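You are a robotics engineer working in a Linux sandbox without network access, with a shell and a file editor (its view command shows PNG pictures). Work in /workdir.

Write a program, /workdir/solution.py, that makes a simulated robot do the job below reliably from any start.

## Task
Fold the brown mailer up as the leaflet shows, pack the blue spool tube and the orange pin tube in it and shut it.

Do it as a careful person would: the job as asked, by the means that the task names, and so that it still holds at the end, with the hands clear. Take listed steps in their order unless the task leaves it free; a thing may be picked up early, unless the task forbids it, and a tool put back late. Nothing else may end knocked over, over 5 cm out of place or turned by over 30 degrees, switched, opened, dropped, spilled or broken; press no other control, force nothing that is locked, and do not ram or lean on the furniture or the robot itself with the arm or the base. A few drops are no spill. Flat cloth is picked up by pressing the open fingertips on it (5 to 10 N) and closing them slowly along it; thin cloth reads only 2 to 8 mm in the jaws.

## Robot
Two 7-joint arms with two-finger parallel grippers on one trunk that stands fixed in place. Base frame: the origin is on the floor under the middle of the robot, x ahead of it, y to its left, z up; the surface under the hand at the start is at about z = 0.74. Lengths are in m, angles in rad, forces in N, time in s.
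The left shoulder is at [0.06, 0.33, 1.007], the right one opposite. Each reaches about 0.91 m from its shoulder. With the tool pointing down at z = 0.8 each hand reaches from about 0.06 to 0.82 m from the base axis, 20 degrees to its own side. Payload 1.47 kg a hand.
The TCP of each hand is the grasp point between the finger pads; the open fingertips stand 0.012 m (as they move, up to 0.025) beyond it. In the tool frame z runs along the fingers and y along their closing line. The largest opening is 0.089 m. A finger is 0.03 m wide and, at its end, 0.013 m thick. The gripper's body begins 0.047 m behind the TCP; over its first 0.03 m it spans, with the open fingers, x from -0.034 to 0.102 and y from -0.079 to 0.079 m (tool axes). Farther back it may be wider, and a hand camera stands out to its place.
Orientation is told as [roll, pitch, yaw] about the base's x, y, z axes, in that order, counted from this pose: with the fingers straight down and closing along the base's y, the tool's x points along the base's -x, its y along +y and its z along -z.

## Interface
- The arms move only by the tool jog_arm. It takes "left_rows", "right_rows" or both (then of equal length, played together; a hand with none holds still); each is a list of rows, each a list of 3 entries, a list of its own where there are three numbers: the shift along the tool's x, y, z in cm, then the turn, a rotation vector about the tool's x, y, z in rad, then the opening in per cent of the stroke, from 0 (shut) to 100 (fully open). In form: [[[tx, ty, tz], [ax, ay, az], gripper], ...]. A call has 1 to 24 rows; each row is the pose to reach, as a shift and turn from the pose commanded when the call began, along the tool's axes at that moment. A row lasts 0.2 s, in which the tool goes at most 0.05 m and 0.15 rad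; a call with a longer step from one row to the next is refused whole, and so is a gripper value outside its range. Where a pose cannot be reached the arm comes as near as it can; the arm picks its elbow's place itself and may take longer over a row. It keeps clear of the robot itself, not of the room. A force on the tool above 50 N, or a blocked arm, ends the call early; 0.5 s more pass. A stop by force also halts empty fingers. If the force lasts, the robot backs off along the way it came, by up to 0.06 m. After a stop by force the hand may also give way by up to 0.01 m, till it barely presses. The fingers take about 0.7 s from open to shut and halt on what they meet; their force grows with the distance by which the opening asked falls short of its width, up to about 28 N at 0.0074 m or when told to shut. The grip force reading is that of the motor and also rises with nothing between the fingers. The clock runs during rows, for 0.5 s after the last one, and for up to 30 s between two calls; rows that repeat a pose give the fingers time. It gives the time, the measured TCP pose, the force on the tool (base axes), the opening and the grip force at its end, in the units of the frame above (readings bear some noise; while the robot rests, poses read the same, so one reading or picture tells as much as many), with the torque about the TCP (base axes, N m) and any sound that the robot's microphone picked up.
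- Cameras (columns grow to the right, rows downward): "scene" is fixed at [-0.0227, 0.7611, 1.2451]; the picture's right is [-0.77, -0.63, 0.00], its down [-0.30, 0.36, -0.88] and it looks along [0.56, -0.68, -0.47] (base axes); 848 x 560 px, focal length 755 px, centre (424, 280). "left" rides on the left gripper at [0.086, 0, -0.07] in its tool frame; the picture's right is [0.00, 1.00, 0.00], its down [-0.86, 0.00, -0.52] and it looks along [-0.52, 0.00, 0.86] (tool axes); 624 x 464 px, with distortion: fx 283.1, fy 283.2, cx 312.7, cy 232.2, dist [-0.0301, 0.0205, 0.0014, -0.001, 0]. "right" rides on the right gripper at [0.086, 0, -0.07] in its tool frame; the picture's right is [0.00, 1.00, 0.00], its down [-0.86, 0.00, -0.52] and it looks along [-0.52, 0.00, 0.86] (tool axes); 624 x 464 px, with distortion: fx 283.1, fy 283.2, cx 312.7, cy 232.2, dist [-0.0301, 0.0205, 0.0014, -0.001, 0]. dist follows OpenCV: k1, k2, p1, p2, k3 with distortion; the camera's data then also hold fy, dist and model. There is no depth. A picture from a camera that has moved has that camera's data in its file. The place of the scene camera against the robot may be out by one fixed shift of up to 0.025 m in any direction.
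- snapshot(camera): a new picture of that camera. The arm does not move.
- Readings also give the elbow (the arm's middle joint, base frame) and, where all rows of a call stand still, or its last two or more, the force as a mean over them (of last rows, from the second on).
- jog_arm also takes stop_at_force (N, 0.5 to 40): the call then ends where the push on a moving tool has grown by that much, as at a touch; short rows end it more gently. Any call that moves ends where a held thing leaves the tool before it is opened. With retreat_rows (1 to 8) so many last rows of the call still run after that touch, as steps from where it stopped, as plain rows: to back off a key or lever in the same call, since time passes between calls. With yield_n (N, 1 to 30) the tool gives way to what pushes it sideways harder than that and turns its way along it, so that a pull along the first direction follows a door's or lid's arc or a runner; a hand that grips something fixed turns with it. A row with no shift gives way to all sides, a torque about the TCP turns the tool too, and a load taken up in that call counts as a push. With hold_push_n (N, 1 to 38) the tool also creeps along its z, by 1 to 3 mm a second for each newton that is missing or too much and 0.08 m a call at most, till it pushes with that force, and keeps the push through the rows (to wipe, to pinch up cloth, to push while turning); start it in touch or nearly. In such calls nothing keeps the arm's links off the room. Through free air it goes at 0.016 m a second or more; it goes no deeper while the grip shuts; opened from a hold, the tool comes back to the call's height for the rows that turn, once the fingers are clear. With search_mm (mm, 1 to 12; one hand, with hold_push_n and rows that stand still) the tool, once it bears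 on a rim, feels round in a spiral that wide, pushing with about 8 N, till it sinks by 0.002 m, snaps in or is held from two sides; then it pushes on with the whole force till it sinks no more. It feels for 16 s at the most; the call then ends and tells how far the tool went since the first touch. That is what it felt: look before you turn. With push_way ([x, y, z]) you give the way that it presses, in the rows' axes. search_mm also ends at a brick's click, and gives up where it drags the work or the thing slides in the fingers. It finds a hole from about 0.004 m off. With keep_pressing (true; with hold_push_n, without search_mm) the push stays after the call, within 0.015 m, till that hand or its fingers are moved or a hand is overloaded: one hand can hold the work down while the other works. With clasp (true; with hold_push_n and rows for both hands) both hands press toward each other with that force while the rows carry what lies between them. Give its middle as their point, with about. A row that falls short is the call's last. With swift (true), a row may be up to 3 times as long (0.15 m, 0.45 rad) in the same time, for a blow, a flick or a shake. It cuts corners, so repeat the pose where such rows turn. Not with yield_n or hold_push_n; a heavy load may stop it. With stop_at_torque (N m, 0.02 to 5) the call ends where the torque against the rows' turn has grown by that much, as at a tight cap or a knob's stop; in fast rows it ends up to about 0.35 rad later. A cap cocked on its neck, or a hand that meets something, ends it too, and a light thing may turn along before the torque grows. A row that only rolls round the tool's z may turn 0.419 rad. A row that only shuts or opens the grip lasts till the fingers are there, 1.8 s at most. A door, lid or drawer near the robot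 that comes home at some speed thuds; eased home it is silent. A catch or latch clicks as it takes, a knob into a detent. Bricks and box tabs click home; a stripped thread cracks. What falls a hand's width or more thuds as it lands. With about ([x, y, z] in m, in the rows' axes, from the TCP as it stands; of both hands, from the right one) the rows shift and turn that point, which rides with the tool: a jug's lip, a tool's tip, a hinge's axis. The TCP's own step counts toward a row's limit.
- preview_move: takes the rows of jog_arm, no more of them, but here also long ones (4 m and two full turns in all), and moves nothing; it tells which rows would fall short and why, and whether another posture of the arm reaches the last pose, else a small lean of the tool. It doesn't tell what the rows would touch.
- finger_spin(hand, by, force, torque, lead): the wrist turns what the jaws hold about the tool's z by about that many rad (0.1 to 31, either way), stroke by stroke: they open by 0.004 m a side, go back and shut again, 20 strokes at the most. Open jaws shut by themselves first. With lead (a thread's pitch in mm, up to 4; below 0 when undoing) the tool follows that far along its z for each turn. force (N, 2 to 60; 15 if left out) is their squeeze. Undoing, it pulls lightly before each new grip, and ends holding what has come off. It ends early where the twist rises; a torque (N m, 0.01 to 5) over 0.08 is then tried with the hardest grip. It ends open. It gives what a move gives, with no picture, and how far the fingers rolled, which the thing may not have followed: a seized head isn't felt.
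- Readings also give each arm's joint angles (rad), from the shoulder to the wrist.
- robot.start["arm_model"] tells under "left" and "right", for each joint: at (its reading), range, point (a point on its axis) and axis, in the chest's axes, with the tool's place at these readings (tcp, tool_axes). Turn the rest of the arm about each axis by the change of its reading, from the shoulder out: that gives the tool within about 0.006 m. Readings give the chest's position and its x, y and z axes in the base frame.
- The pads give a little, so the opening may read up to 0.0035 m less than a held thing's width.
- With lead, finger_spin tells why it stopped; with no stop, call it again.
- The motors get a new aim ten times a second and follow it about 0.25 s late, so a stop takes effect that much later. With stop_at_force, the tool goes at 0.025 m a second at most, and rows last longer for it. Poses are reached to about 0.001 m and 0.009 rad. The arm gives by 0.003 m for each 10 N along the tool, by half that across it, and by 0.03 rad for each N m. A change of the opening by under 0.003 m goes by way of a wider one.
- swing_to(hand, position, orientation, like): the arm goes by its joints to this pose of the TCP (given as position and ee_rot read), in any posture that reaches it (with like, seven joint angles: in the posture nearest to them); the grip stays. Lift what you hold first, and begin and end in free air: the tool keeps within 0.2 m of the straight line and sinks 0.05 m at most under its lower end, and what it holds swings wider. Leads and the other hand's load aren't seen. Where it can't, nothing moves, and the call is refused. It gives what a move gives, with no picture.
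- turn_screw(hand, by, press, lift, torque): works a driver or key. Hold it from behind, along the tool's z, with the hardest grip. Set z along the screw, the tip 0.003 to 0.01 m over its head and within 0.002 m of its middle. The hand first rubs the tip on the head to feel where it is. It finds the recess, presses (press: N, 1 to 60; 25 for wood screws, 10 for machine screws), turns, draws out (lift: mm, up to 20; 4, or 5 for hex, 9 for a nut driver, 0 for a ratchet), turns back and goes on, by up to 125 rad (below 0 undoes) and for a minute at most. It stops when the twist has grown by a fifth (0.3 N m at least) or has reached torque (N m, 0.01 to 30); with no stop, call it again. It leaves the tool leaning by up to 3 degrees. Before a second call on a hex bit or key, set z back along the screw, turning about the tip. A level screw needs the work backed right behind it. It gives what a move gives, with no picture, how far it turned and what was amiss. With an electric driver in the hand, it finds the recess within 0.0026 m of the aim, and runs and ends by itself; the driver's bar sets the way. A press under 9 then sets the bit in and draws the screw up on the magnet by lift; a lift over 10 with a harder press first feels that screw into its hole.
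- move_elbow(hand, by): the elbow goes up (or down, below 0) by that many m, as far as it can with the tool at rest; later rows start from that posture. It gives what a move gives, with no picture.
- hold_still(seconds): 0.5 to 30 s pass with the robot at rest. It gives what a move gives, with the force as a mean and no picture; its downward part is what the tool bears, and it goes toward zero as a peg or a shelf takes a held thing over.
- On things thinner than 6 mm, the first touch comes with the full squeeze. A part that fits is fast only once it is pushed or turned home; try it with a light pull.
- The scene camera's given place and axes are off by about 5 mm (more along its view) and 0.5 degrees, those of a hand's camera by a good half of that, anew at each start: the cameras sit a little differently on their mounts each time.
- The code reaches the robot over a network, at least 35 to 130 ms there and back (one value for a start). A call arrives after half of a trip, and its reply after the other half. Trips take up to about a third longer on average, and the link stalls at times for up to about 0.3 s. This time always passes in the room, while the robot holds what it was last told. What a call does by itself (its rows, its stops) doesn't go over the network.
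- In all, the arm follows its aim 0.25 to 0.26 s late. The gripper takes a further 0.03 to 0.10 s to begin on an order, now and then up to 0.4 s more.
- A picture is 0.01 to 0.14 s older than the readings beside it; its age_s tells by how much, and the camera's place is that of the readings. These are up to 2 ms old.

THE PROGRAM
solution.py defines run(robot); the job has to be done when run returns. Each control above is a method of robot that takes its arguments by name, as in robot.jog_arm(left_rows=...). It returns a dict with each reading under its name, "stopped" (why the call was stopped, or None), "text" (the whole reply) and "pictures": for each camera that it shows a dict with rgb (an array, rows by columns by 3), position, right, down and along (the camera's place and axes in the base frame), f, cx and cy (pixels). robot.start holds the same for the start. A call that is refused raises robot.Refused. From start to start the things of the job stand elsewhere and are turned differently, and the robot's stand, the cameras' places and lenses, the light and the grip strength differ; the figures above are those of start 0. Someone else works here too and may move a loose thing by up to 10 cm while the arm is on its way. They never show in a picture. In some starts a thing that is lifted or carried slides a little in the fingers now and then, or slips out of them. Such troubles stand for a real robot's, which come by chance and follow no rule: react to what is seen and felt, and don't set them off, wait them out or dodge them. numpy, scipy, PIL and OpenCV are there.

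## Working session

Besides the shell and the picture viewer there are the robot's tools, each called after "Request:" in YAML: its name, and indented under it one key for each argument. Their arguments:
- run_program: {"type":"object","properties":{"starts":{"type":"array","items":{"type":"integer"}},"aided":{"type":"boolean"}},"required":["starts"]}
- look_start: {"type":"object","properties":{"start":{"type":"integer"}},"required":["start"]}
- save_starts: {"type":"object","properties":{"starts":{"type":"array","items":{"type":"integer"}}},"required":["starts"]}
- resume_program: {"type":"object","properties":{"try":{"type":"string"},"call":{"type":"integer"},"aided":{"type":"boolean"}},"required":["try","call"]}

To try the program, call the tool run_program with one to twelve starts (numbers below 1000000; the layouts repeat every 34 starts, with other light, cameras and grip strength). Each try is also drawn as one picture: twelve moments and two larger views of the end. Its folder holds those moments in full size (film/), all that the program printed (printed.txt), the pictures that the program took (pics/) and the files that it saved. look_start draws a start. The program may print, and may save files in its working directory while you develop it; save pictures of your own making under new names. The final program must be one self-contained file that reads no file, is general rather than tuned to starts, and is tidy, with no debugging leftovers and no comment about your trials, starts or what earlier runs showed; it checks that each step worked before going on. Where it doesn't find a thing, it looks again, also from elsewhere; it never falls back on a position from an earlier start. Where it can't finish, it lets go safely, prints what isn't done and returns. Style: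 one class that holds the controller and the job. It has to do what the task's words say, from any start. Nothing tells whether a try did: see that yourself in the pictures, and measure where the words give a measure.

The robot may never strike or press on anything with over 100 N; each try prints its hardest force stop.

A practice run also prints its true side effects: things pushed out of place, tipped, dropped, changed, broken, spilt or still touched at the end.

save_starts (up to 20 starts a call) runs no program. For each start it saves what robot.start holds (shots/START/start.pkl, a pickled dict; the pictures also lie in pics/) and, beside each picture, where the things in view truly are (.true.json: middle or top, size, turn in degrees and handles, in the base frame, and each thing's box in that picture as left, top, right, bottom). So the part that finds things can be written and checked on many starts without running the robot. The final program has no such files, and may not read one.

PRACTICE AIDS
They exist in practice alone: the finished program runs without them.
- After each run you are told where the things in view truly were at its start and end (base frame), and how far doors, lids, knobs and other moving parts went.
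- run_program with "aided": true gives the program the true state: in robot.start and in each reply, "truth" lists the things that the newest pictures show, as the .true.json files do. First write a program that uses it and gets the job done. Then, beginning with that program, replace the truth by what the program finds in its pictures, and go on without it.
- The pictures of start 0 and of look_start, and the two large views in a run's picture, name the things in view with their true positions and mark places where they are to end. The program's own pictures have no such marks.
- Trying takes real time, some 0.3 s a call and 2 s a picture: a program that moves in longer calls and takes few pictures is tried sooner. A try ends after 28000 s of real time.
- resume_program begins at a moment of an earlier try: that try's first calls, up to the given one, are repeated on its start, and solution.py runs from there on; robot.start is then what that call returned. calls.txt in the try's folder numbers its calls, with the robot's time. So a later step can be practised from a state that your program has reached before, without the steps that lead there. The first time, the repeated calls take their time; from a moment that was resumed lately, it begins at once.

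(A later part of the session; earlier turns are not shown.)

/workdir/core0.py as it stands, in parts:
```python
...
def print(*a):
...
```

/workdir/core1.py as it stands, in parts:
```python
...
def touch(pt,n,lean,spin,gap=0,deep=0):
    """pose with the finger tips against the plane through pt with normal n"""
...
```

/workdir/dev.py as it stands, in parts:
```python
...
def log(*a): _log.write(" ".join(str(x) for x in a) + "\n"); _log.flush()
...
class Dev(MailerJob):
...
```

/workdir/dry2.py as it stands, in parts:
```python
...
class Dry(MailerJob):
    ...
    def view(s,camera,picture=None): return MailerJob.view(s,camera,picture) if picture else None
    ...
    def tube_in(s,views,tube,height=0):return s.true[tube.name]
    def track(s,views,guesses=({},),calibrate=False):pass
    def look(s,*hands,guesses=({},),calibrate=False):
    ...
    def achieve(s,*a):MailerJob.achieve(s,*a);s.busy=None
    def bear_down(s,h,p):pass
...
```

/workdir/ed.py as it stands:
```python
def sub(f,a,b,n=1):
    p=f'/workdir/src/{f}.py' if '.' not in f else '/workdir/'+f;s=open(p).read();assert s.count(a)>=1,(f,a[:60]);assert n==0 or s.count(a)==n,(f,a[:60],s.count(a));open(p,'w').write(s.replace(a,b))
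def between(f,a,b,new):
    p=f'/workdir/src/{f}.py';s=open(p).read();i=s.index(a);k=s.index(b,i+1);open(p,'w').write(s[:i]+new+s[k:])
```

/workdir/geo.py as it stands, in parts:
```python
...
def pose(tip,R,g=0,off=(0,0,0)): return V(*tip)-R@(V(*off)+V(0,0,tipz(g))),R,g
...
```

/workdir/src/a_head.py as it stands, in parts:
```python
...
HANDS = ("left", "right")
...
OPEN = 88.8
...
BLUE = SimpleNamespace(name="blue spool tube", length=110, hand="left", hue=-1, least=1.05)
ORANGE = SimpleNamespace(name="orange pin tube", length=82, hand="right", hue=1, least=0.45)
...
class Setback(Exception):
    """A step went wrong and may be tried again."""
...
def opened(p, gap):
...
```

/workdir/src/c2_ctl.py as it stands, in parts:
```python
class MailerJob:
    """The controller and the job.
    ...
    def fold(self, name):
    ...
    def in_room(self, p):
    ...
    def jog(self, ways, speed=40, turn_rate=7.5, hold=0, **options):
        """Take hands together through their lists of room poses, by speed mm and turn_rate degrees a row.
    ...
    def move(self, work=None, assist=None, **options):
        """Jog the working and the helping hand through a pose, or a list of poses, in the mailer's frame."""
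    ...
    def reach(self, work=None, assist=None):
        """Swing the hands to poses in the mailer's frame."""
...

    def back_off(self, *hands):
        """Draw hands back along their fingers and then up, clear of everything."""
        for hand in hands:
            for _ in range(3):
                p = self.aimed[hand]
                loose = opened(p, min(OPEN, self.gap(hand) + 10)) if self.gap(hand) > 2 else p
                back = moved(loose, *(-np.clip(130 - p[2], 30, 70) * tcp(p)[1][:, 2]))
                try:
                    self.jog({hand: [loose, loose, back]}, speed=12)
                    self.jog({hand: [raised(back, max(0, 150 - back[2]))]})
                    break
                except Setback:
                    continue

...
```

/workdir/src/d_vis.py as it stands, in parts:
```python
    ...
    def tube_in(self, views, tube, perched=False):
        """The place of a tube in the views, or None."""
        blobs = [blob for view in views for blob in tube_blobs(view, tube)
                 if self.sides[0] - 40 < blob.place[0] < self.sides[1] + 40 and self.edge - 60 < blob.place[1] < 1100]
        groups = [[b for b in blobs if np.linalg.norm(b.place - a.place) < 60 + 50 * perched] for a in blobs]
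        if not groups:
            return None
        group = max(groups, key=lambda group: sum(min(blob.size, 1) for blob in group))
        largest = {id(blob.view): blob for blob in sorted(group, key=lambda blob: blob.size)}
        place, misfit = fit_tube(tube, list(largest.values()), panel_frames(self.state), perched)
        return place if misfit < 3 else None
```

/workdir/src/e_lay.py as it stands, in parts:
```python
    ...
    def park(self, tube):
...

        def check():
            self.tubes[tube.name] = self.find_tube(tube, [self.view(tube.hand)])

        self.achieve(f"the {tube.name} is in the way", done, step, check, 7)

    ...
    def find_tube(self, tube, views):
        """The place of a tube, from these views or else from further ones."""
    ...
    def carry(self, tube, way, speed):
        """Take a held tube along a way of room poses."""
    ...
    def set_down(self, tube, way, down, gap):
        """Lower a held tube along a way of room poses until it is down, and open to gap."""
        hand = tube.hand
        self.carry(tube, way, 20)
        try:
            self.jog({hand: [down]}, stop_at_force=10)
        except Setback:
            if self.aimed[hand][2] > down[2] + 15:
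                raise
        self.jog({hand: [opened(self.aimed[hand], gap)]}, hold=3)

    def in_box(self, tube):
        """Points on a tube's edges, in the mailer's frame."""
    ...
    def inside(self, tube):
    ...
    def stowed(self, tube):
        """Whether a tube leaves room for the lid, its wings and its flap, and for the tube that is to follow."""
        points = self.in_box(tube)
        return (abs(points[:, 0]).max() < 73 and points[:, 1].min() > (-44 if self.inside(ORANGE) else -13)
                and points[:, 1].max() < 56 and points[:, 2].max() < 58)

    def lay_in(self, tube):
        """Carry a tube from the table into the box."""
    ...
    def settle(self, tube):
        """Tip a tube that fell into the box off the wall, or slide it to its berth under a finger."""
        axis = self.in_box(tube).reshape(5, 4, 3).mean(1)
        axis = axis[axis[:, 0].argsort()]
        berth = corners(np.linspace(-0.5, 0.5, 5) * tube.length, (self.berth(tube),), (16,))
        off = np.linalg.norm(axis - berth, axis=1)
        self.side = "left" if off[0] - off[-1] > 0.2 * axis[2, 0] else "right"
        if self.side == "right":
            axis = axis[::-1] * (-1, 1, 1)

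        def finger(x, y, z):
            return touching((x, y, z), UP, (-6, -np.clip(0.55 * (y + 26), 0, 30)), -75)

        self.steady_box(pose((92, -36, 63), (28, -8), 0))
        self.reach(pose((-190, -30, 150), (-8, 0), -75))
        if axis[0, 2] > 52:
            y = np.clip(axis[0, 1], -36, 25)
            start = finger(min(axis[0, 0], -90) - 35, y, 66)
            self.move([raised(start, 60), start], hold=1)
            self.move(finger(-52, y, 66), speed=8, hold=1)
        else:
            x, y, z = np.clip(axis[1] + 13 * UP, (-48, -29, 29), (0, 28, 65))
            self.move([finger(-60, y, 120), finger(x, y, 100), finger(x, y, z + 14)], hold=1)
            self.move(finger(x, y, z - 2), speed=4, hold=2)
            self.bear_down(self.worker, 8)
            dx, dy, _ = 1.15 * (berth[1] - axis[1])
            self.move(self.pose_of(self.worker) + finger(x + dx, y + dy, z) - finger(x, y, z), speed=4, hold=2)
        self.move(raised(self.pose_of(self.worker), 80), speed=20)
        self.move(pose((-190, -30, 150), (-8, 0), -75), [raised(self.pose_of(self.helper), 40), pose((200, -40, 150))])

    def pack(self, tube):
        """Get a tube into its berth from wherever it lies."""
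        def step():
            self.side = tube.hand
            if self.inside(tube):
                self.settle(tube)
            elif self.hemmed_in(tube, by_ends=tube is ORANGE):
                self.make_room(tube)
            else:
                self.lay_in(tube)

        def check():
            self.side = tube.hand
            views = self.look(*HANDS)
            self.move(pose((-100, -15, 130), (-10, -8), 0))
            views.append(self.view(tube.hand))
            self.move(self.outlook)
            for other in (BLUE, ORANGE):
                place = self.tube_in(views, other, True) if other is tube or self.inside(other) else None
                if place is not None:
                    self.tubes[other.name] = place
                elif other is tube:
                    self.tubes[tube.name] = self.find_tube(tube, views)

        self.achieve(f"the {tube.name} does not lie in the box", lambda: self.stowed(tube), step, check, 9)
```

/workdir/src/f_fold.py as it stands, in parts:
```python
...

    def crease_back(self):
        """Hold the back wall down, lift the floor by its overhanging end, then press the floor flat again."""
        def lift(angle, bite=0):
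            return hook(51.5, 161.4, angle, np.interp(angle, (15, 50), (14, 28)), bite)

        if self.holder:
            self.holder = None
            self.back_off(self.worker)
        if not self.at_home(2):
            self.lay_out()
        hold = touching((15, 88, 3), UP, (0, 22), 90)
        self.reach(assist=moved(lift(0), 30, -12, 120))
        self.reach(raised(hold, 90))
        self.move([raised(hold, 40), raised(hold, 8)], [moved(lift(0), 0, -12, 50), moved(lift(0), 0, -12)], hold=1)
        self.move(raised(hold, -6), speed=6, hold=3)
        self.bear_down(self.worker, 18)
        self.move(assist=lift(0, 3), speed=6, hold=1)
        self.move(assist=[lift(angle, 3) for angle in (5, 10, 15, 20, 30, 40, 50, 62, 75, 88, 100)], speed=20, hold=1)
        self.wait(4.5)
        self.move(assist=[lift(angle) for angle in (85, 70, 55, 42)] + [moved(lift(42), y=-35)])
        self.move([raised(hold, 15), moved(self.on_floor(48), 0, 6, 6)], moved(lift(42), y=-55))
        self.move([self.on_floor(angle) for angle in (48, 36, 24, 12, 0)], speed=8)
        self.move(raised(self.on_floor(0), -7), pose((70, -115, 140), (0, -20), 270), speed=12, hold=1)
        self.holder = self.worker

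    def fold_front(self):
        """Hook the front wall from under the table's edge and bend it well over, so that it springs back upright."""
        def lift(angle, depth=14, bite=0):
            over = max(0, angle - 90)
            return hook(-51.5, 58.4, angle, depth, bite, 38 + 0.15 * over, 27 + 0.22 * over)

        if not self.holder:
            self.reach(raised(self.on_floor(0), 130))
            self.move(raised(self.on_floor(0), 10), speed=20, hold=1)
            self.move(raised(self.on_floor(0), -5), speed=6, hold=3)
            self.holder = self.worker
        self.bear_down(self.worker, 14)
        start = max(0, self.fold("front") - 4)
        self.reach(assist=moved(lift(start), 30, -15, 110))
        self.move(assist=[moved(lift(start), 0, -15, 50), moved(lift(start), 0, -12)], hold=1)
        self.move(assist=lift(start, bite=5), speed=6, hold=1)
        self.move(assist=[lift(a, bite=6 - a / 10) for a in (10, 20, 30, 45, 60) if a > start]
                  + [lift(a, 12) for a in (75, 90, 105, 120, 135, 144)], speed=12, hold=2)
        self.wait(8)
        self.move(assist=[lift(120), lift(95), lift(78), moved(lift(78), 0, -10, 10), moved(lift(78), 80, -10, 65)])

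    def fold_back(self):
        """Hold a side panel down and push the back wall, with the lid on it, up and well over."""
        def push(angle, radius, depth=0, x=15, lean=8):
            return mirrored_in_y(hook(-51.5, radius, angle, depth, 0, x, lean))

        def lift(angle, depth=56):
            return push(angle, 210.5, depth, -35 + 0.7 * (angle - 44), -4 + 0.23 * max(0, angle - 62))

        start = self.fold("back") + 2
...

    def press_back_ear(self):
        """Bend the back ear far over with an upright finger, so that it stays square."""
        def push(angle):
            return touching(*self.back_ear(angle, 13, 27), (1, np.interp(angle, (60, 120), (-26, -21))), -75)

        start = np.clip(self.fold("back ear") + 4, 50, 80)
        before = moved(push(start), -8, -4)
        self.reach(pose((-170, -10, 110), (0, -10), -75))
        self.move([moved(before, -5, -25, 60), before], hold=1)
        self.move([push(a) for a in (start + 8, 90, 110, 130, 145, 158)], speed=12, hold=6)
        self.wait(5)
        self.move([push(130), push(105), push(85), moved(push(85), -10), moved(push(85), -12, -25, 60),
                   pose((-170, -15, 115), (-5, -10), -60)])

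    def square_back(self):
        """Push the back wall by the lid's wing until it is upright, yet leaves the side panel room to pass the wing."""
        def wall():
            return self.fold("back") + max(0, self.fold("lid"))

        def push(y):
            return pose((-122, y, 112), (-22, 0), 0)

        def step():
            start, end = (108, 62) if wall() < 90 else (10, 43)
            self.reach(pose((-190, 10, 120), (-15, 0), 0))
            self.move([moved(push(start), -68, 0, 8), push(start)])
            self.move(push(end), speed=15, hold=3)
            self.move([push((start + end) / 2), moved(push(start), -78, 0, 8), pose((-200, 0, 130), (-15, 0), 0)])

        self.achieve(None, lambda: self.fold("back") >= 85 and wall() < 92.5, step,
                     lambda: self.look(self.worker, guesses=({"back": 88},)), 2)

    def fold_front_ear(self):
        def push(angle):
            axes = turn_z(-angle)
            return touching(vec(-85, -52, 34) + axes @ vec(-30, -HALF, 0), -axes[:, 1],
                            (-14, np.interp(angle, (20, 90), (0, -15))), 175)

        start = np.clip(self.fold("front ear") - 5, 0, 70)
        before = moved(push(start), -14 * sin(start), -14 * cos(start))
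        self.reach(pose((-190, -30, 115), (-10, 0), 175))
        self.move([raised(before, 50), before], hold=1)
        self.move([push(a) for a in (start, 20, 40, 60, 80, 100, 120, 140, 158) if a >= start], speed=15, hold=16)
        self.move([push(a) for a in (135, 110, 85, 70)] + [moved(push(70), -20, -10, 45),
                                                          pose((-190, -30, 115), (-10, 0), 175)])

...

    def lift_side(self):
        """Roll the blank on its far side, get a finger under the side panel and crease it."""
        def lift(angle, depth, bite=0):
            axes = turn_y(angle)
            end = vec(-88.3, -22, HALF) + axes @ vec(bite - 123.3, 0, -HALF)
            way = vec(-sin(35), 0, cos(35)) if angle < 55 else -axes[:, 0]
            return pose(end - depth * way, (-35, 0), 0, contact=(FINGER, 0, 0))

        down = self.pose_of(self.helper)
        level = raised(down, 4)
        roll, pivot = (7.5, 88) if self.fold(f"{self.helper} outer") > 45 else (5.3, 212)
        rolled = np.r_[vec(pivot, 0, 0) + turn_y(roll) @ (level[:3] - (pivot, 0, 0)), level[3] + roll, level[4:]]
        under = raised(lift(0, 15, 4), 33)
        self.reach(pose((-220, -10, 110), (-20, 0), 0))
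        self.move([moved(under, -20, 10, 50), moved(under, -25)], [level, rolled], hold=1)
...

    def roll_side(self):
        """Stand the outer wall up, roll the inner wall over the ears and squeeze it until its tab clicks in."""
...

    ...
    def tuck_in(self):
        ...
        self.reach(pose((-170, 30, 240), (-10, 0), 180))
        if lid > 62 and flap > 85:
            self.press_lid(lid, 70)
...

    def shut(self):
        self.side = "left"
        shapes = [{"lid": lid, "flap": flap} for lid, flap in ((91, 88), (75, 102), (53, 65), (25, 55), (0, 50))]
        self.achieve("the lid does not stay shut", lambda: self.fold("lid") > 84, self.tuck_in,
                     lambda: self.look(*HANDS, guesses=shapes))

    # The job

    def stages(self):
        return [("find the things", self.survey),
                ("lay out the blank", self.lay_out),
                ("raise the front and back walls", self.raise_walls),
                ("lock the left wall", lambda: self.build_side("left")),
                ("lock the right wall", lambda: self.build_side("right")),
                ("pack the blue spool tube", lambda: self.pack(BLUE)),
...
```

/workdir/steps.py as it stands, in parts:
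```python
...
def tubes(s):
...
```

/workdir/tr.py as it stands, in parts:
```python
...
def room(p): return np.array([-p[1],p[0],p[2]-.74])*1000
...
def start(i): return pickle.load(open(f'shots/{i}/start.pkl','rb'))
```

```bash
cd /workdir; for s in 13 18 23 24; do echo "--- $s"; sed -f f.sed runs/050_start$s/log.txt | sed -n '/== 5/,/== 7/p' | grep -v "track" | cut -c1-130 | head -22; done
```

```text
--- 13
== 5 pack the blue spool tube t=565 real=1347
> pack r 565
  tube blue 571 l (-425 529 90 0 0) err(1.1 -0.7 0.1 -0.0 0.0) 
  tube blue 572 l (-425 528 90 0 0) err(1.2 -1.8 0.2 -0.0 0.0) 
   588 set_down:1095 lF(0 1 1) g25.5 rF(0 -1 -1) g0.0 row 1 (left hand): the force on the tool changed by as much as was asked; th
  tube blue 598 lrsl (-14 509 178 -0 21) err(3.3 -1.6 0.0 -3.1 21.2) 
> pack l 598
  SETBACK the hand does not bear on the card
  tube blue 636 lrsl (-15 510 178 -5 3) err(1.4 -0.6 0.3 -7.8 3.1) 
== 6 pack the orange pin tube t=636 real=1475
> pack l 636
  tube oran 644 r (346 533 90 0 0) err(1.3 -0.6 0.5 -0.0 0.0) 
  tube oran 645 r (346 534 90 0 0) err(1.5 -0.3 0.4 -0.0 0.0) 
  tube blue 670 lrsr (-17 509 180 0 -18) err(-1.0 -2.0 2.2 -2.7 -18.4) 
  tube oran 670 lrsr (-18 473 0 6 -7) err(1.9 -0.4 0.4 2.8 -7.2) 
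> pack r 670
  SETBACK the hand does not bear on the card
  tube blue 712 lrsl (-14 509 178 -0 21) err(3.1 -1.6 -0.2 -3.2 21.3) 
  tube oran 712 lrsl (-19 473 0 6 5) err(0.7 -0.1 0.3 3.3 4.8) 
> pack l 712
  SETBACK the hand does not bear on the card
  tube blue 752 lrsl (-14 509 178 -0 22) err(2.4 -1.6 -0.1 -3.3 21.6) 
--- 18
== 5 pack the blue spool tube t=577 real=1387
> pack r 577
  tube blue 582 l (-425 477 90 0 0) err(-0.2 -2.2 -0.2 -0.0 0.0) 
  tube blue 584 l (-425 477 90 0 0) err(0.2 -1.9 0.3 -0.0 0.0) 
  tube blue 610 lrsl (-17 501 -1 -1 -21) err(0.3 -1.9 -0.6 -3.7 -21.5) 
> pack l 610
  SETBACK the hand does not bear on the card
  tube blue 651 lrsl (-16 501 -0 -1 -22) err(0.6 -2.0 -0.3 -4.4 -22.3) 
> pack l 651
  tube blue 685 lrsl (-17 500 180 -1 22) err(0.4 -1.2 -0.7 -3.8 21.5) 
> pack l 685
  SETBACK the hand does not bear on the card
  tube blue 727 lrsl (-17 500 0 -0 -21) err(0.1 -1.1 -0.5 -3.3 -21.1) 
> pack l 727
  SETBACK the hand does not bear on the card
  tube blue 769 lrsl (-17 500 0 -1 -23) err(0.5 -1.2 -0.6 -3.9 -22.6) 
> pack l 769
  tube blue 804 lrsl (-17 498 181 -1 21) err(-0.1 -2.1 -0.5 -3.6 21.2) 
> pack l 804
  SETBACK the hand does not bear on the card
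  tube blue 845 lrsl (-17 498 1 -1 -22) err(0.3 -1.9 -0.7 -4.3 -21.7) 
> pack l 845
--- 23
== 5 pack the blue spool tube t=564 real=1295
> pack r 564
  tube blue 570 l (-332 728 90 0 0) err(0.6 -2.6 -0.2 -0.0 0.0) 
  tube blue 572 l (-332 728 90 0 0) err(1.0 -2.5 -0.1 -0.0 0.0) 
  tube blue 601 lrsl (-18 561 179 1 21) err(1.2 -2.1 -0.7 -1.6 21.2) 
> pack l 601
  tube blue 638 lrsl (-18 561 180 2 21) err(1.3 -2.4 -0.3 -1.1 21.0) 
> pack l 638
  tube blue 674 lrsl (-18 559 181 0 22) err(1.1 -1.7 -1.2 -2.6 21.7) 
> pack l 674
  tube blue 709 lrsl (-18 559 181 -0 22) err(1.4 -2.0 -1.1 -3.0 22.1) 
> pack l 709
  tube blue 744 lrsl (-17 557 2 0 -22) err(1.5 -2.6 -1.2 -2.6 -21.8) 
> pack l 744
  tube blue 777 lrsl (-18 557 182 1 22) err(1.4 -1.7 -1.0 -2.4 21.6) 
> pack l 777
  tube blue 811 lrsl (-17 556 3 0 -22) err(1.8 -2.2 -1.0 -2.9 -22.4) 
> pack l 811
  tube blue 847 lrsl (-17 556 183 0 22) err(1.8 -2.5 -1.1 -2.8 22.3) 
> pack l 847
  tube blue 885 lrsl (-17 554 5 1 -22) err(1.5 -2.5 -0.4 -1.7 -21.6) 
PRINT Stopped: the blue spool tube does not lie in the box. Not done: pack the blue spool tube, pack the orange pin tube, fold the
--- 24
== 5 pack the blue spool tube t=538 real=1262
> pack r 538
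  tube blue 545 l (-254 676 90 0 0) err(1.2 -1.9 0.2 -0.0 0.0) 
  tube blue 546 l (-254 676 90 0 0) err(1.3 -1.8 0.4 -0.0 0.0) 
  tube blue 573 lrsl (-20 506 -1 -1 -19) err(2.4 -0.9 -1.1 -3.8 -19.1) 
> pack l 573
  SETBACK the hand does not bear on the card
  tube blue 616 lrsl (-20 507 0 2 14) err(1.5 -1.2 0.4 -1.0 13.7) 
== 6 pack the orange pin tube t=616 real=1395
> pack l 616
  tube oran 621 r (272 663 90 0 0) err(1.9 -0.8 0.4 -0.0 0.0) 
  tube oran 623 r (272 663 91 0 0) err(2.0 -0.8 0.5 -0.0 0.0) 
  tube blue 652 lrsr (-23 506 1 4 21) err(-2.3 -2.2 1.1 0.7 21.1) 
  tube oran 652 lrsr (-15 470 1 -7 0) err(4.8 -0.5 1.0 -10.0 0.0) 
> pack r 652
  tube blue 690 lrsl (-19 507 -0 5 -17) err(1.7 -1.2 -0.4 2.1 -17.2) 
  tube oran 690 lrsl (-18 471 2 -1 -5) err(2.1 1.3 2.1 -3.7 -4.6) 
> pack l 690
  SETBACK the hand does not bear on the card
  tube blue 734 lrsl (-19 507 179 2 19) err(1.8 -1.3 -0.8 -0.8 18.5) 
  tube oran 734 lrsl (-18 470 179 -0 8) err(1.6 -0.0 -0.6 -3.2 7.6) 
> pack l 734
```

```bash
cd /workdir; for s in 12 16 17 19 20 21 26 29; do echo "--- $s"; sed -f f.sed runs/050_start$s/log.txt | sed -n '/== 5/,/== 7/p' | grep  "lrs[lr]\|SETB" | cut -c1-130 | head -8; done;  echo; sed -f f.sed runs/050_start29/log.txt | sed -n '/== 7/,$p' | cut -c1-140
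```

```text
--- 12
  tube blue 572 lrsl (-16 501 0 -1 6) err(1.1 0.5 0.0 -3.9 6.2) 
  tube blue 604 lrsr (-19 501 0 1 6) err(-1.7 -0.1 0.4 -1.9 6.3) 
  tube oran 604 lrsr (-18 464 1 7 -5) err(0.9 1.1 -0.3 4.3 -4.9) 
--- 16
  tube blue 604 lrsl (-18 502 1 0 3) err(0.2 0.1 0.8 -2.6 3.2) 
  tube blue 639 lrsr (-20 502 182 -5 4) err(-1.9 0.0 1.6 -7.9 4.0) 
  tube oran 639 lrsr (-24 463 4 -5 -0) err(-3.9 -3.7 4.0 -7.9 -0.0) 
--- 17
  tube blue 578 lrsl (-18 504 180 0 -6) err(1.2 -0.4 1.3 -2.8 -6.2) 
  tube blue 612 lrsr (-21 504 -1 -6 -5) err(-2.1 0.2 0.3 -8.9 -4.9) 
  tube oran 612 lrsr (-23 468 181 3 -1) err(-1.2 0.3 0.1 0.3 -1.3) 
--- 19
  tube blue 598 lrsl (-14 513 -3 0 14) err(0.9 -0.7 1.2 -2.6 13.9) 
  tube blue 632 lrsr (-17 514 176 -2 3) err(-1.5 0.1 0.2 -4.7 3.0) 
  tube oran 632 lrsr (-22 476 176 -5 10) err(0.5 -0.1 -1.0 -8.3 10.2) 
--- 20
  tube blue 560 lrsl (-19 561 5 24 -1) err(-0.3 -0.0 0.4 21.4 -0.8) 
  tube blue 593 lrsr (-21 561 186 1 -19) err(-2.4 0.4 1.2 -2.5 -18.5) 
  tube oran 593 lrsr (-19 522 181 2 1) err(1.0 1.1 1.2 -0.9 0.7) 
  SETBACK the hand does not bear on the card
  tube blue 636 lrsl (-19 561 4 -1 -20) err(0.5 -0.2 -0.9 -3.5 -20.1) 
  tube oran 636 lrsl (-20 522 181 -0 3) err(0.3 0.9 1.2 -3.0 3.3) 
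  SETBACK the hand does not bear on the card
  tube blue 679 lrsl (-18 561 184 -0 20) err(0.5 -0.2 -1.0 -3.3 20.4) 
--- 21
  tube blue 578 lrsl (-16 560 1 2 6) err(2.5 0.4 1.2 -0.8 6.2) 
  tube blue 616 lrsr (-19 560 181 6 -2) err(0.1 -0.2 1.3 3.0 -2.3) 
  tube oran 616 lrsr (-19 524 1 3 -8) err(1.4 0.9 -0.4 -0.5 -7.7) 
--- 26
  tube blue 566 lrsl (-17 564 182 -1 -7) err(1.5 0.2 0.2 -3.6 -7.3) 
  tube blue 605 lrsr (-20 564 2 -5 10) err(-2.1 -0.3 0.5 -7.8 10.5) 
  tube oran 605 lrsr (-18 525 3 -1 -0) err(2.1 -0.2 1.1 -3.5 -0.0) 
--- 29
  tube blue 606 lrsl (-19 562 182 5 -4) err(0.3 -0.1 -0.0 2.2 -4.5) 
  tube blue 641 lrsr (-22 561 3 1 19) err(-2.6 -1.3 0.7 -1.5 18.6) 
  tube oran 641 lrsr (-23 524 0 4 8) err(-1.0 0.5 -0.9 0.8 7.6) 
  SETBACK the hand does not bear on the card
  tube blue 686 lrsl (-19 561 2 1 15) err(-0.2 -0.7 0.2 -1.6 14.8) 
  tube oran 686 lrsl (-23 524 180 3 -5) err(-0.6 0.8 -0.9 0.1 -5.0) 

== 7 fold the right wing t=686 real=1552
> hold_front r 686
  track 703 (-21.2 547.6 0.1) err(-1.2 0.6 -0.9) sh0.98 lt=94/90
> fold_wing r 703
  track 724 (-21.1 547.9 0.3) err(-1.1 -0.1 -0.7) sh0.98 lt=94/90 rt=93
  track 734 (-20.8 548.1 0.7) err(-0.8 0.1 -0.3) sh0.98 lt=95/90 rw=93 rt=93
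== 8 fold the left wing and the flap t=734 real=1672
> hold_front l 734
  track 742 (-21.9 549.1 0.9) err(-0.9 1.1 -0.1) sh0.95 lt=94/90 rw=93 rt=93
> crease_flap l 742
  track 764 (-22.5 550.2 0.9) err(-1.5 1.2 -0.1) sh0.93 tuck=55? lt=94/90 rw=93 ro=94/90 rt=93
> fold_wing l 764
  track 787 (-22.5 549.7 1.0) err(-1.5 0.7 -0.0) sh0.94 tuck=44? lw=87? lt=94/90 rw=93 ro=94/90 rt=93
  track 798 (-22.6 549.3 0.9) err(-1.6 0.3 -0.1) sh0.99 tuck=44 lw=86/91 lt=95/90 rt=95 ri=91/87
== 9 shut the lid t=798 real=1852
> tuck_in l 798
   808 steady_box:1544 lF(-0 0 1) g0.1 rF(2 1 2) g39.8 row 4 (right hand): LEFT
 814 1582 d(1 1 1) (0 46 91 91) F(1 -1 -0) F(2 -1 20) g56.4
 817 1584 d(1 1 1) (8 100 91 91) F(-1 0 2) F(1 0 19) g56.4
 821 1585 d(1 1 1) (44 106 91 91) F(1 -2 4) F(2 -1 18) g52.6
 823 1588 d(1 1 1) (50 112 91 91) F(-1 -2 4) F(2 1 18) g49.7
 824 1589 d(1 1 1) (58 111 90 91) F(-0 -3 6) F(-0 -0 19) g49.8
   827 1591 lF(-1 1 1) g36.4 rF(2 0 3) g39.3 row 6 (left hand): LEFT
 828 1591 d(1 1 1) (72 103 90 91) F(-0 0 1) F(3 -4 20) g36.4
   842 1593 lF(-1 0 1) g16.9 rF(-1 -0 -0) g39.5 row 4 (right hand): LEFT
 844 1593 d(1 -0 1) (91 88 90 91) F(0 -0 1) F(-0 0 0) g0.2
  track 847 (-23.3 549.9 1.8) err(nan nan nan) sh0.58 lid=84/91 lw=86/90 lt=95/90 rt=95 ri=91/87
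> tuck_in l 847
   878 1593 lF(-4 2 1) g17.5 rF(-0 0 0) g39.9 row 4 (right hand): LEFT
 880 1593 d(nan nan nan) (91 nan 90 91) F(-0 1 1) F(-0 0 -0) g0.0
  track 883 (-23.2 550.1 1.8) err(-1.2 0.1 -0.2) sh0.60 lid=83/91 lw=86/90 lt=95/90 rt=95 ri=91/87
> tuck_in l 883
   915 1593 lF(-2 2 0) g25.5 rF(0 0 1) g40.0 row 3 (right hand): LEFT
 918 1593 d(1 -0 0) (91 nan 90 90) F(-1 -0 -0) F(0 -0 1) g0.0
  track 921 (-23.4 550.0 1.8) err(-1.4 0.0 -0.2) sh0.60 lid=84/91 lw=86/90 lt=95/90 rt=95/92 ri=91/87
PRINT Stopped: the lid does not stay shut. Not done: shut the lid.
== end t=932 real=2113
```

```bash
cd /workdir; for s in 12 13 16 17 18 19 20 21 23 24 26 29; do echo "--- $s" $(sed -n '/== 1/,/== 5/p' runs/050_start$s/log.txt | grep "^> \|SETB" | awk '{print $2}' | sed 's/crease_back_ear/cbe/;s/press_back_ear/pbe/;s/fold_front_ear/ffe/;s/square_back/SQ/;s/hold_front/h/;s/lift_side/ls/;s/roll_side/rs/;s/lay_out/L/;s/crease_back/cb/;s/fold_front/ff/;s/fold_back/fb/'); done; for s in 19 20; do echo "--- $s"; sed -f f.sed runs/050_start$s/log.txt | sed -n '/== 7/,$p' | cut -c1-140; done
```

```text
--- 12 park park L L L L cb ff fb h cbe pbe SQ ffe ls rs h cbe pbe ffe ls rs
--- 13 park park L L L L cb ff fb h cbe pbe SQ ffe ls SQ rs h cbe pbe ffe ls rs
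--- 16 park park L L L L cb ff fb h cbe pbe SQ ffe ls SQ rs h cbe pbe ffe ls rs
--- 17 park park L L cb ff fb h cbe pbe SQ ffe ls SQ rs h cbe pbe SQ ffe ls rs
--- 18 park park L L L cb ff fb h cbe pbe SQ SQ ffe ls SQ SQ rs h cbe pbe SQ ffe ls rs
--- 19 park park L L L L cb ff fb h cbe pbe SQ ffe ls rs h cbe pbe SQ ffe ls rs
--- 20 park park L L cb ff fb h cbe pbe SQ ffe ls rs h cbe pbe SQ ffe ls rs
--- 21 park park the L L cb ff fb h cbe pbe SQ ffe ls SQ rs h cbe pbe ffe ls SQ rs
--- 23 park park L L L cb ff fb h cbe pbe SQ ffe ls rs h cbe pbe SQ ffe ls rs
--- 24 park park L L cb ff fb h cbe pbe SQ ffe ls SQ rs h cbe pbe ffe ls rs
--- 26 park L L cb ff fb h cbe pbe SQ ffe ls SQ rs h cbe pbe SQ ffe ls rs
--- 29 park park L L L L cb ff fb h cbe pbe SQ ffe ls SQ rs h cbe pbe SQ ffe ls rs
--- 19
== 7 fold the right wing t=632 real=1500
> hold_front r 632
  track 651 (-20.6 496.1 -3.5) err(-0.6 0.1 -0.5) sh0.96 lt=97/93
> fold_wing r 651
  track 672 (-20.6 496.3 -3.6) err(-0.6 0.3 -0.6) sh0.96 lt=96/93 rw=93
  track 682 (-20.8 496.1 -3.4) err(-0.8 0.1 -0.4) sh0.99 lt=96/93 rw=95
== 8 fold the left wing and the flap t=682 real=1618
> hold_front l 682
  track 690 (-21.5 496.2 -3.4) err(-1.5 0.2 -0.4) sh0.96 lt=96/93 li=89/86 rw=94
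> crease_flap l 690
  track 713 (-22.4 497.3 -3.3) err(-1.4 0.3 -0.3) sh0.94 tuck=56? lt=96/93 li=89/86 rw=94
> fold_wing l 713
  track 737 (-22.3 496.9 -3.3) err(-1.3 -0.1 -0.3) sh0.96 tuck=48? lw=87? lt=95 rw=94
  track 748 (-21.9 496.6 -3.3) err(-0.9 0.6 -0.3) sh0.99 tuck=47 lw=87/91 lt=97/93 rw=95 rt=94
== 9 shut the lid t=748 real=1801
> tuck_in l 748
 762 1582 d(1 -1 0) (-0 49 91 93) F(-1 -0 -0) F(1 -2 18) g56.3
 765 1584 d(1 -1 0) (6 100 91 93) F(1 -1 3) F(1 -2 15) g56.3
 769 1585 d(1 -1 0) (45 107 91 93) F(1 1 2) F(1 -1 17) g53.1
 771 1588 d(1 -1 0) (50 112 91 93) F(1 -2 4) F(-0 -2 16) g49.7
 773 1589 d(1 -1 0) (57 113 91 93) F(-1 -3 6) F(0 -2 16) g49.7
 775 1591 d(1 -1 0) (70 109 91 93) F(2 3 2) F(1 -1 17) g38.0
 791 1593 d(1 -1 0) (91 88 91 93) F(-0 0 1) F(0 -0 -1) g0.1
  track 794 (-22.3 496.4 -3.0) err(-1.3 0.4 0.0) sh0.62 lid=83/91 tuck=84? lw=87/91 lt=97/92 rw=95 rt=94
> tuck_in l 794
   812 1582 lF(-4 -15 23) g85.8 rF(3 4 13) g41.5 
 812 1582 d(4 8 -2) (94 85 91 93) F(-4 -15 23) F(3 4 13) g85.8
 816 1587 d(4 8 -2) (93 85 91 93) F(-0 0 -0) F(2 4 14) g54.8
 818 1588 d(4 8 -2) (93 85 91 93) F(0 -1 0) F(3 3 15) g47.7
 820 1589 d(4 8 -3) (93 85 91 93) F(-1 0 -1) F(3 3 15) g47.7
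 822 1591 d(4 8 -3) (93 85 91 93) F(0 -0 0) F(3 2 14) g35.7
   836 1593 lF(-1 2 1) g25.9 rF(-1 -1 1) g40.0 row 3 (right hand): LEFT
 838 1593 d(2 5 -4) (96 83 91 93) F(0 -0 0) F(1 1 0) g0.3
  track 841 (-20.4 501.6 -6.7) err(-0.4 0.6 0.3) sh0.57 fw=85 lid=88/96 tuck=75/83 lw=87/91 lt=97/92 rw=95 rt=94
PRINT The mailer is folded, packed and shut.
== end t=841 real=2022
--- 20
== 7 fold the right wing t=843 real=1757
> hold_front r 843
  track 860 (-19.1 549.3 0.1) err(-1.1 1.3 0.1) sh0.98 bw=87 lbe=92/89 lt=93/89 rt=89/92
> fold_wing r 860
  track 881 (-19.4 549.5 0.3) err(-1.4 1.5 0.3) sh0.96 lbe=92/89 lt=93/89 rw=95? rt=89/91
  track 890 (-19.8 548.2 0.1) err(-0.8 1.2 0.1) sh0.99 lbe=92/89 lt=96/89 rw=94
== 8 fold the left wing and the flap t=890 real=1872
> hold_front l 890
  track 897 (-21.0 550.5 0.4) err(-1.0 1.5 0.4) sh0.97 lt=95/89 rw=94
> crease_flap l 897
  track 919 (-19.8 550.9 0.2) err(-0.8 1.9 0.2) sh0.92 tuck=56? lt=95/89 rw=94
> fold_wing l 919
  track 943 (-20.2 550.2 0.4) err(-1.2 1.2 0.4) sh0.98 tuck=49? lt=94/88 rw=94
  track 953 (-19.9 550.5 0.5) err(-0.9 1.5 0.5) sh0.99 tuck=48 lw=86/91 lt=96/88 rw=94
== 9 shut the lid t=953 real=2044
> tuck_in l 953
 967 1582 d(1 -1 -0) (-1 50 91 92) F(-1 -0 -0) F(1 -1 16) g56.5
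 970 1584 d(1 -1 -0) (5 101 91 92) F(-0 -0 4) F(0 -2 17) g56.5
 974 1585 d(1 -1 -0) (46 110 91 92) F(1 -2 2) F(1 -2 18) g51.2
   976 1588 lF(0 0 1) g49.5 rF(2 -1 2) g39.3 row 5 (left hand): LEFT
 978 1588 d(1 -1 -0) (49 116 91 92) F(1 -1 3) F(0 -2 18) g49.5
   979 1589 lF(1 -3 2) g48.6 rF(2 0 1) g39.6 row 4 (left hand): LEFT
 980 1589 d(1 -1 -0) (58 118 91 92) F(-1 -2 3) F(0 -2 16) g49.2
 982 1591 d(-2 -7 4) (65 129 91 92) F(-2 6 2) F(1 -3 17) g38.4
   995 1593 lF(-4 1 2) g26.7 rF(0 -0 4) g39.7 row 3 (right hand): LEFT
 997 1593 d(-4 -3 7) (91 88 91 92) F(-0 1 -1) F(0 -1 -1) g0.1
  track 1000 (-24.5 548.4 6.6) err(-0.5 1.4 -0.4) sh0.61 lid=85/91 lw=86/91 lt=96/88 rw=94
PRINT The mailer is folded, packed and shut.
== end t=1000 real=2152
```

```bash
cd /workdir
python3 - <<'E'
from ed import *
sub('c2_ctl','''    def back_off(self''','''    def touch(self, hand, p, force):
        """Lower a hand toward a room pose until it meets something. Gives how far it stays above the pose."""
        try:
            self.jog({hand: [p]}, stop_at_force=force)
        except Setback:
            return self.aimed[hand][2] - p[2]
        return 0

    def back_off(self''')
between('e_lay','        try:\n            self.jog({hand: [down]}','        self.jog({hand: [opened(self.aimed[hand], gap)]}','''        if self.touch(hand, down, 10) > 15:
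            raise Setback("something is under the tube")
''')
sub('e_lay','''        points = self.in_box(tube)
        return (abs(points[:, 0]).max() < 73 and points[:, 1].min() > (-44 if self.inside(ORANGE) else -13)
                and points[:, 1].max() < 56 and points[:, 2].max() < 58)
''','''        points = self.in_box(tube)
        front = -13 if tube is BLUE and not self.inside(ORANGE) else -44
        back = 56 if tube is BLUE else self.in_box(BLUE)[:, 1].min() + 7
        return ((-73, front, -20) < points).all() and (points < (73, back, 58)).all()
''')
between('e_lay','            x, y, z = np.clip(axis[1]','            dx, dy, _','''            x, y, z = *np.clip(axis[1, :2], (-48, -29), (0, 28)), 24
            self.move([finger(-60, y, 120), finger(x, y, 100), finger(x, y, 68)], hold=1)
            self.touch(self.worker, self.in_room(finger(x, y, z)), 5)
            self.bear_down(self.helper, 18)
            self.bear_down(self.worker, 8)
''')
between('e_lay','            for other in (BLUE, ORANGE):','        self.achieve(f"the {tube.name} does not lie','''            for other in (BLUE, ORANGE):
                if other is tube or self.inside(other):
                    locate(other, views)

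''')
sub('e_lay','''        def check():
            self.side = tube.hand
            views = self.look(*HANDS)
''','''        def locate(other, views):
            found = False
            for perched in (False, True):
                place = self.tube_in(views, other, perched)
                if place is not None:
                    self.tubes[other.name], found = place, True
                    if self.stowed(other) or np.linalg.norm(place[:2] - self.state[:2]) > 200:
                        return
            if other is tube and not found:
                self.tubes[tube.name] = self.find_tube(tube, views)

        def check():
            self.side = tube.hand
            views = self.look(*HANDS)
''')
sub('d_vis','return place if misfit < 3 else None','return place if misfit < 3 + 2 * perched else None')
sub('f_fold','if lid > 62 and flap > 85:','if lid > 66:')
between('f_fold','    def shut(self):','    # The job','''    def shut(self):
        """Shut the lid. Only from low down does a lid that stands just ajar show against the room."""
        def check():
            self.look(*HANDS, guesses=[{"lid": lid, "flap": flap} for lid, flap in shapes])
            if self.fold("lid") > 70:
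                self.reach(pose((-190, 0, 135), (-45, 0), 180))
                self.track([self.view(self.worker)], [{"lid": lid} for lid in (91, 85, 78)])
                self.reach(self.outlook)

        self.side = "left"
        shapes = ((91, 88), (75, 102), (53, 65), (25, 55), (0, 50))
        self.achieve("the lid does not stay shut", lambda: self.fold("back") + self.fold("lid") > 175.5, self.tuck_in, check)

''')
E
cat > x3.py <<'E'

# fault injection: drop each tube once on its way over the wall; go on to the lid whatever happens
def _carry(s, tube, way, speed):
    if speed == 40 and tube.name not in s.__dict__.setdefault("dropped", set()):
        s.dropped.add(tube.name); rng = np.random.default_rng(int(abs(s.robot.start["left_position"][0]) * 1e5) + tube.length)
        x = rng.uniform(-105, -25) if tube is BLUE else rng.uniform(-100, -30); u = 1 + x / (165 if tube is BLUE else 185)
        p = way[0] + u * (way[1] - way[0]); log(f"  INJECT {tube.name[:4]} x={x:.0f}")
        s.jog({tube.hand: [way[0], p]}, hold=1); s.jog({tube.hand: [opened(p, min(OPEN, p[6] + 22))]}, hold=4)
        raise Setback("injected")
    return MailerJob.carry(s, tube, way, speed)
def _pack(s, tube):
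    try: MailerJob.pack(s, tube)
    except Unfinished as e: log("  PACK FAILED", e); builtins.print("PACK FAILED", e)
Dev.carry = _carry; Dev.pack = _pack
E
sed -i 's/, step, check, 9)/, step, check, 9)/' src/e_lay.py; python3 mk2.py extra=x3.py; python3 dry2.py full 9 2>&1 | cut -c1-600
```

```text
9 home[-40. 482.] b [-280.  715.] o [410. 725.] b  o  drags 3 t 630 
    crease_back:1240 hh=5 arms=0.11; lay_in:1135 R rq7=0.15;
```

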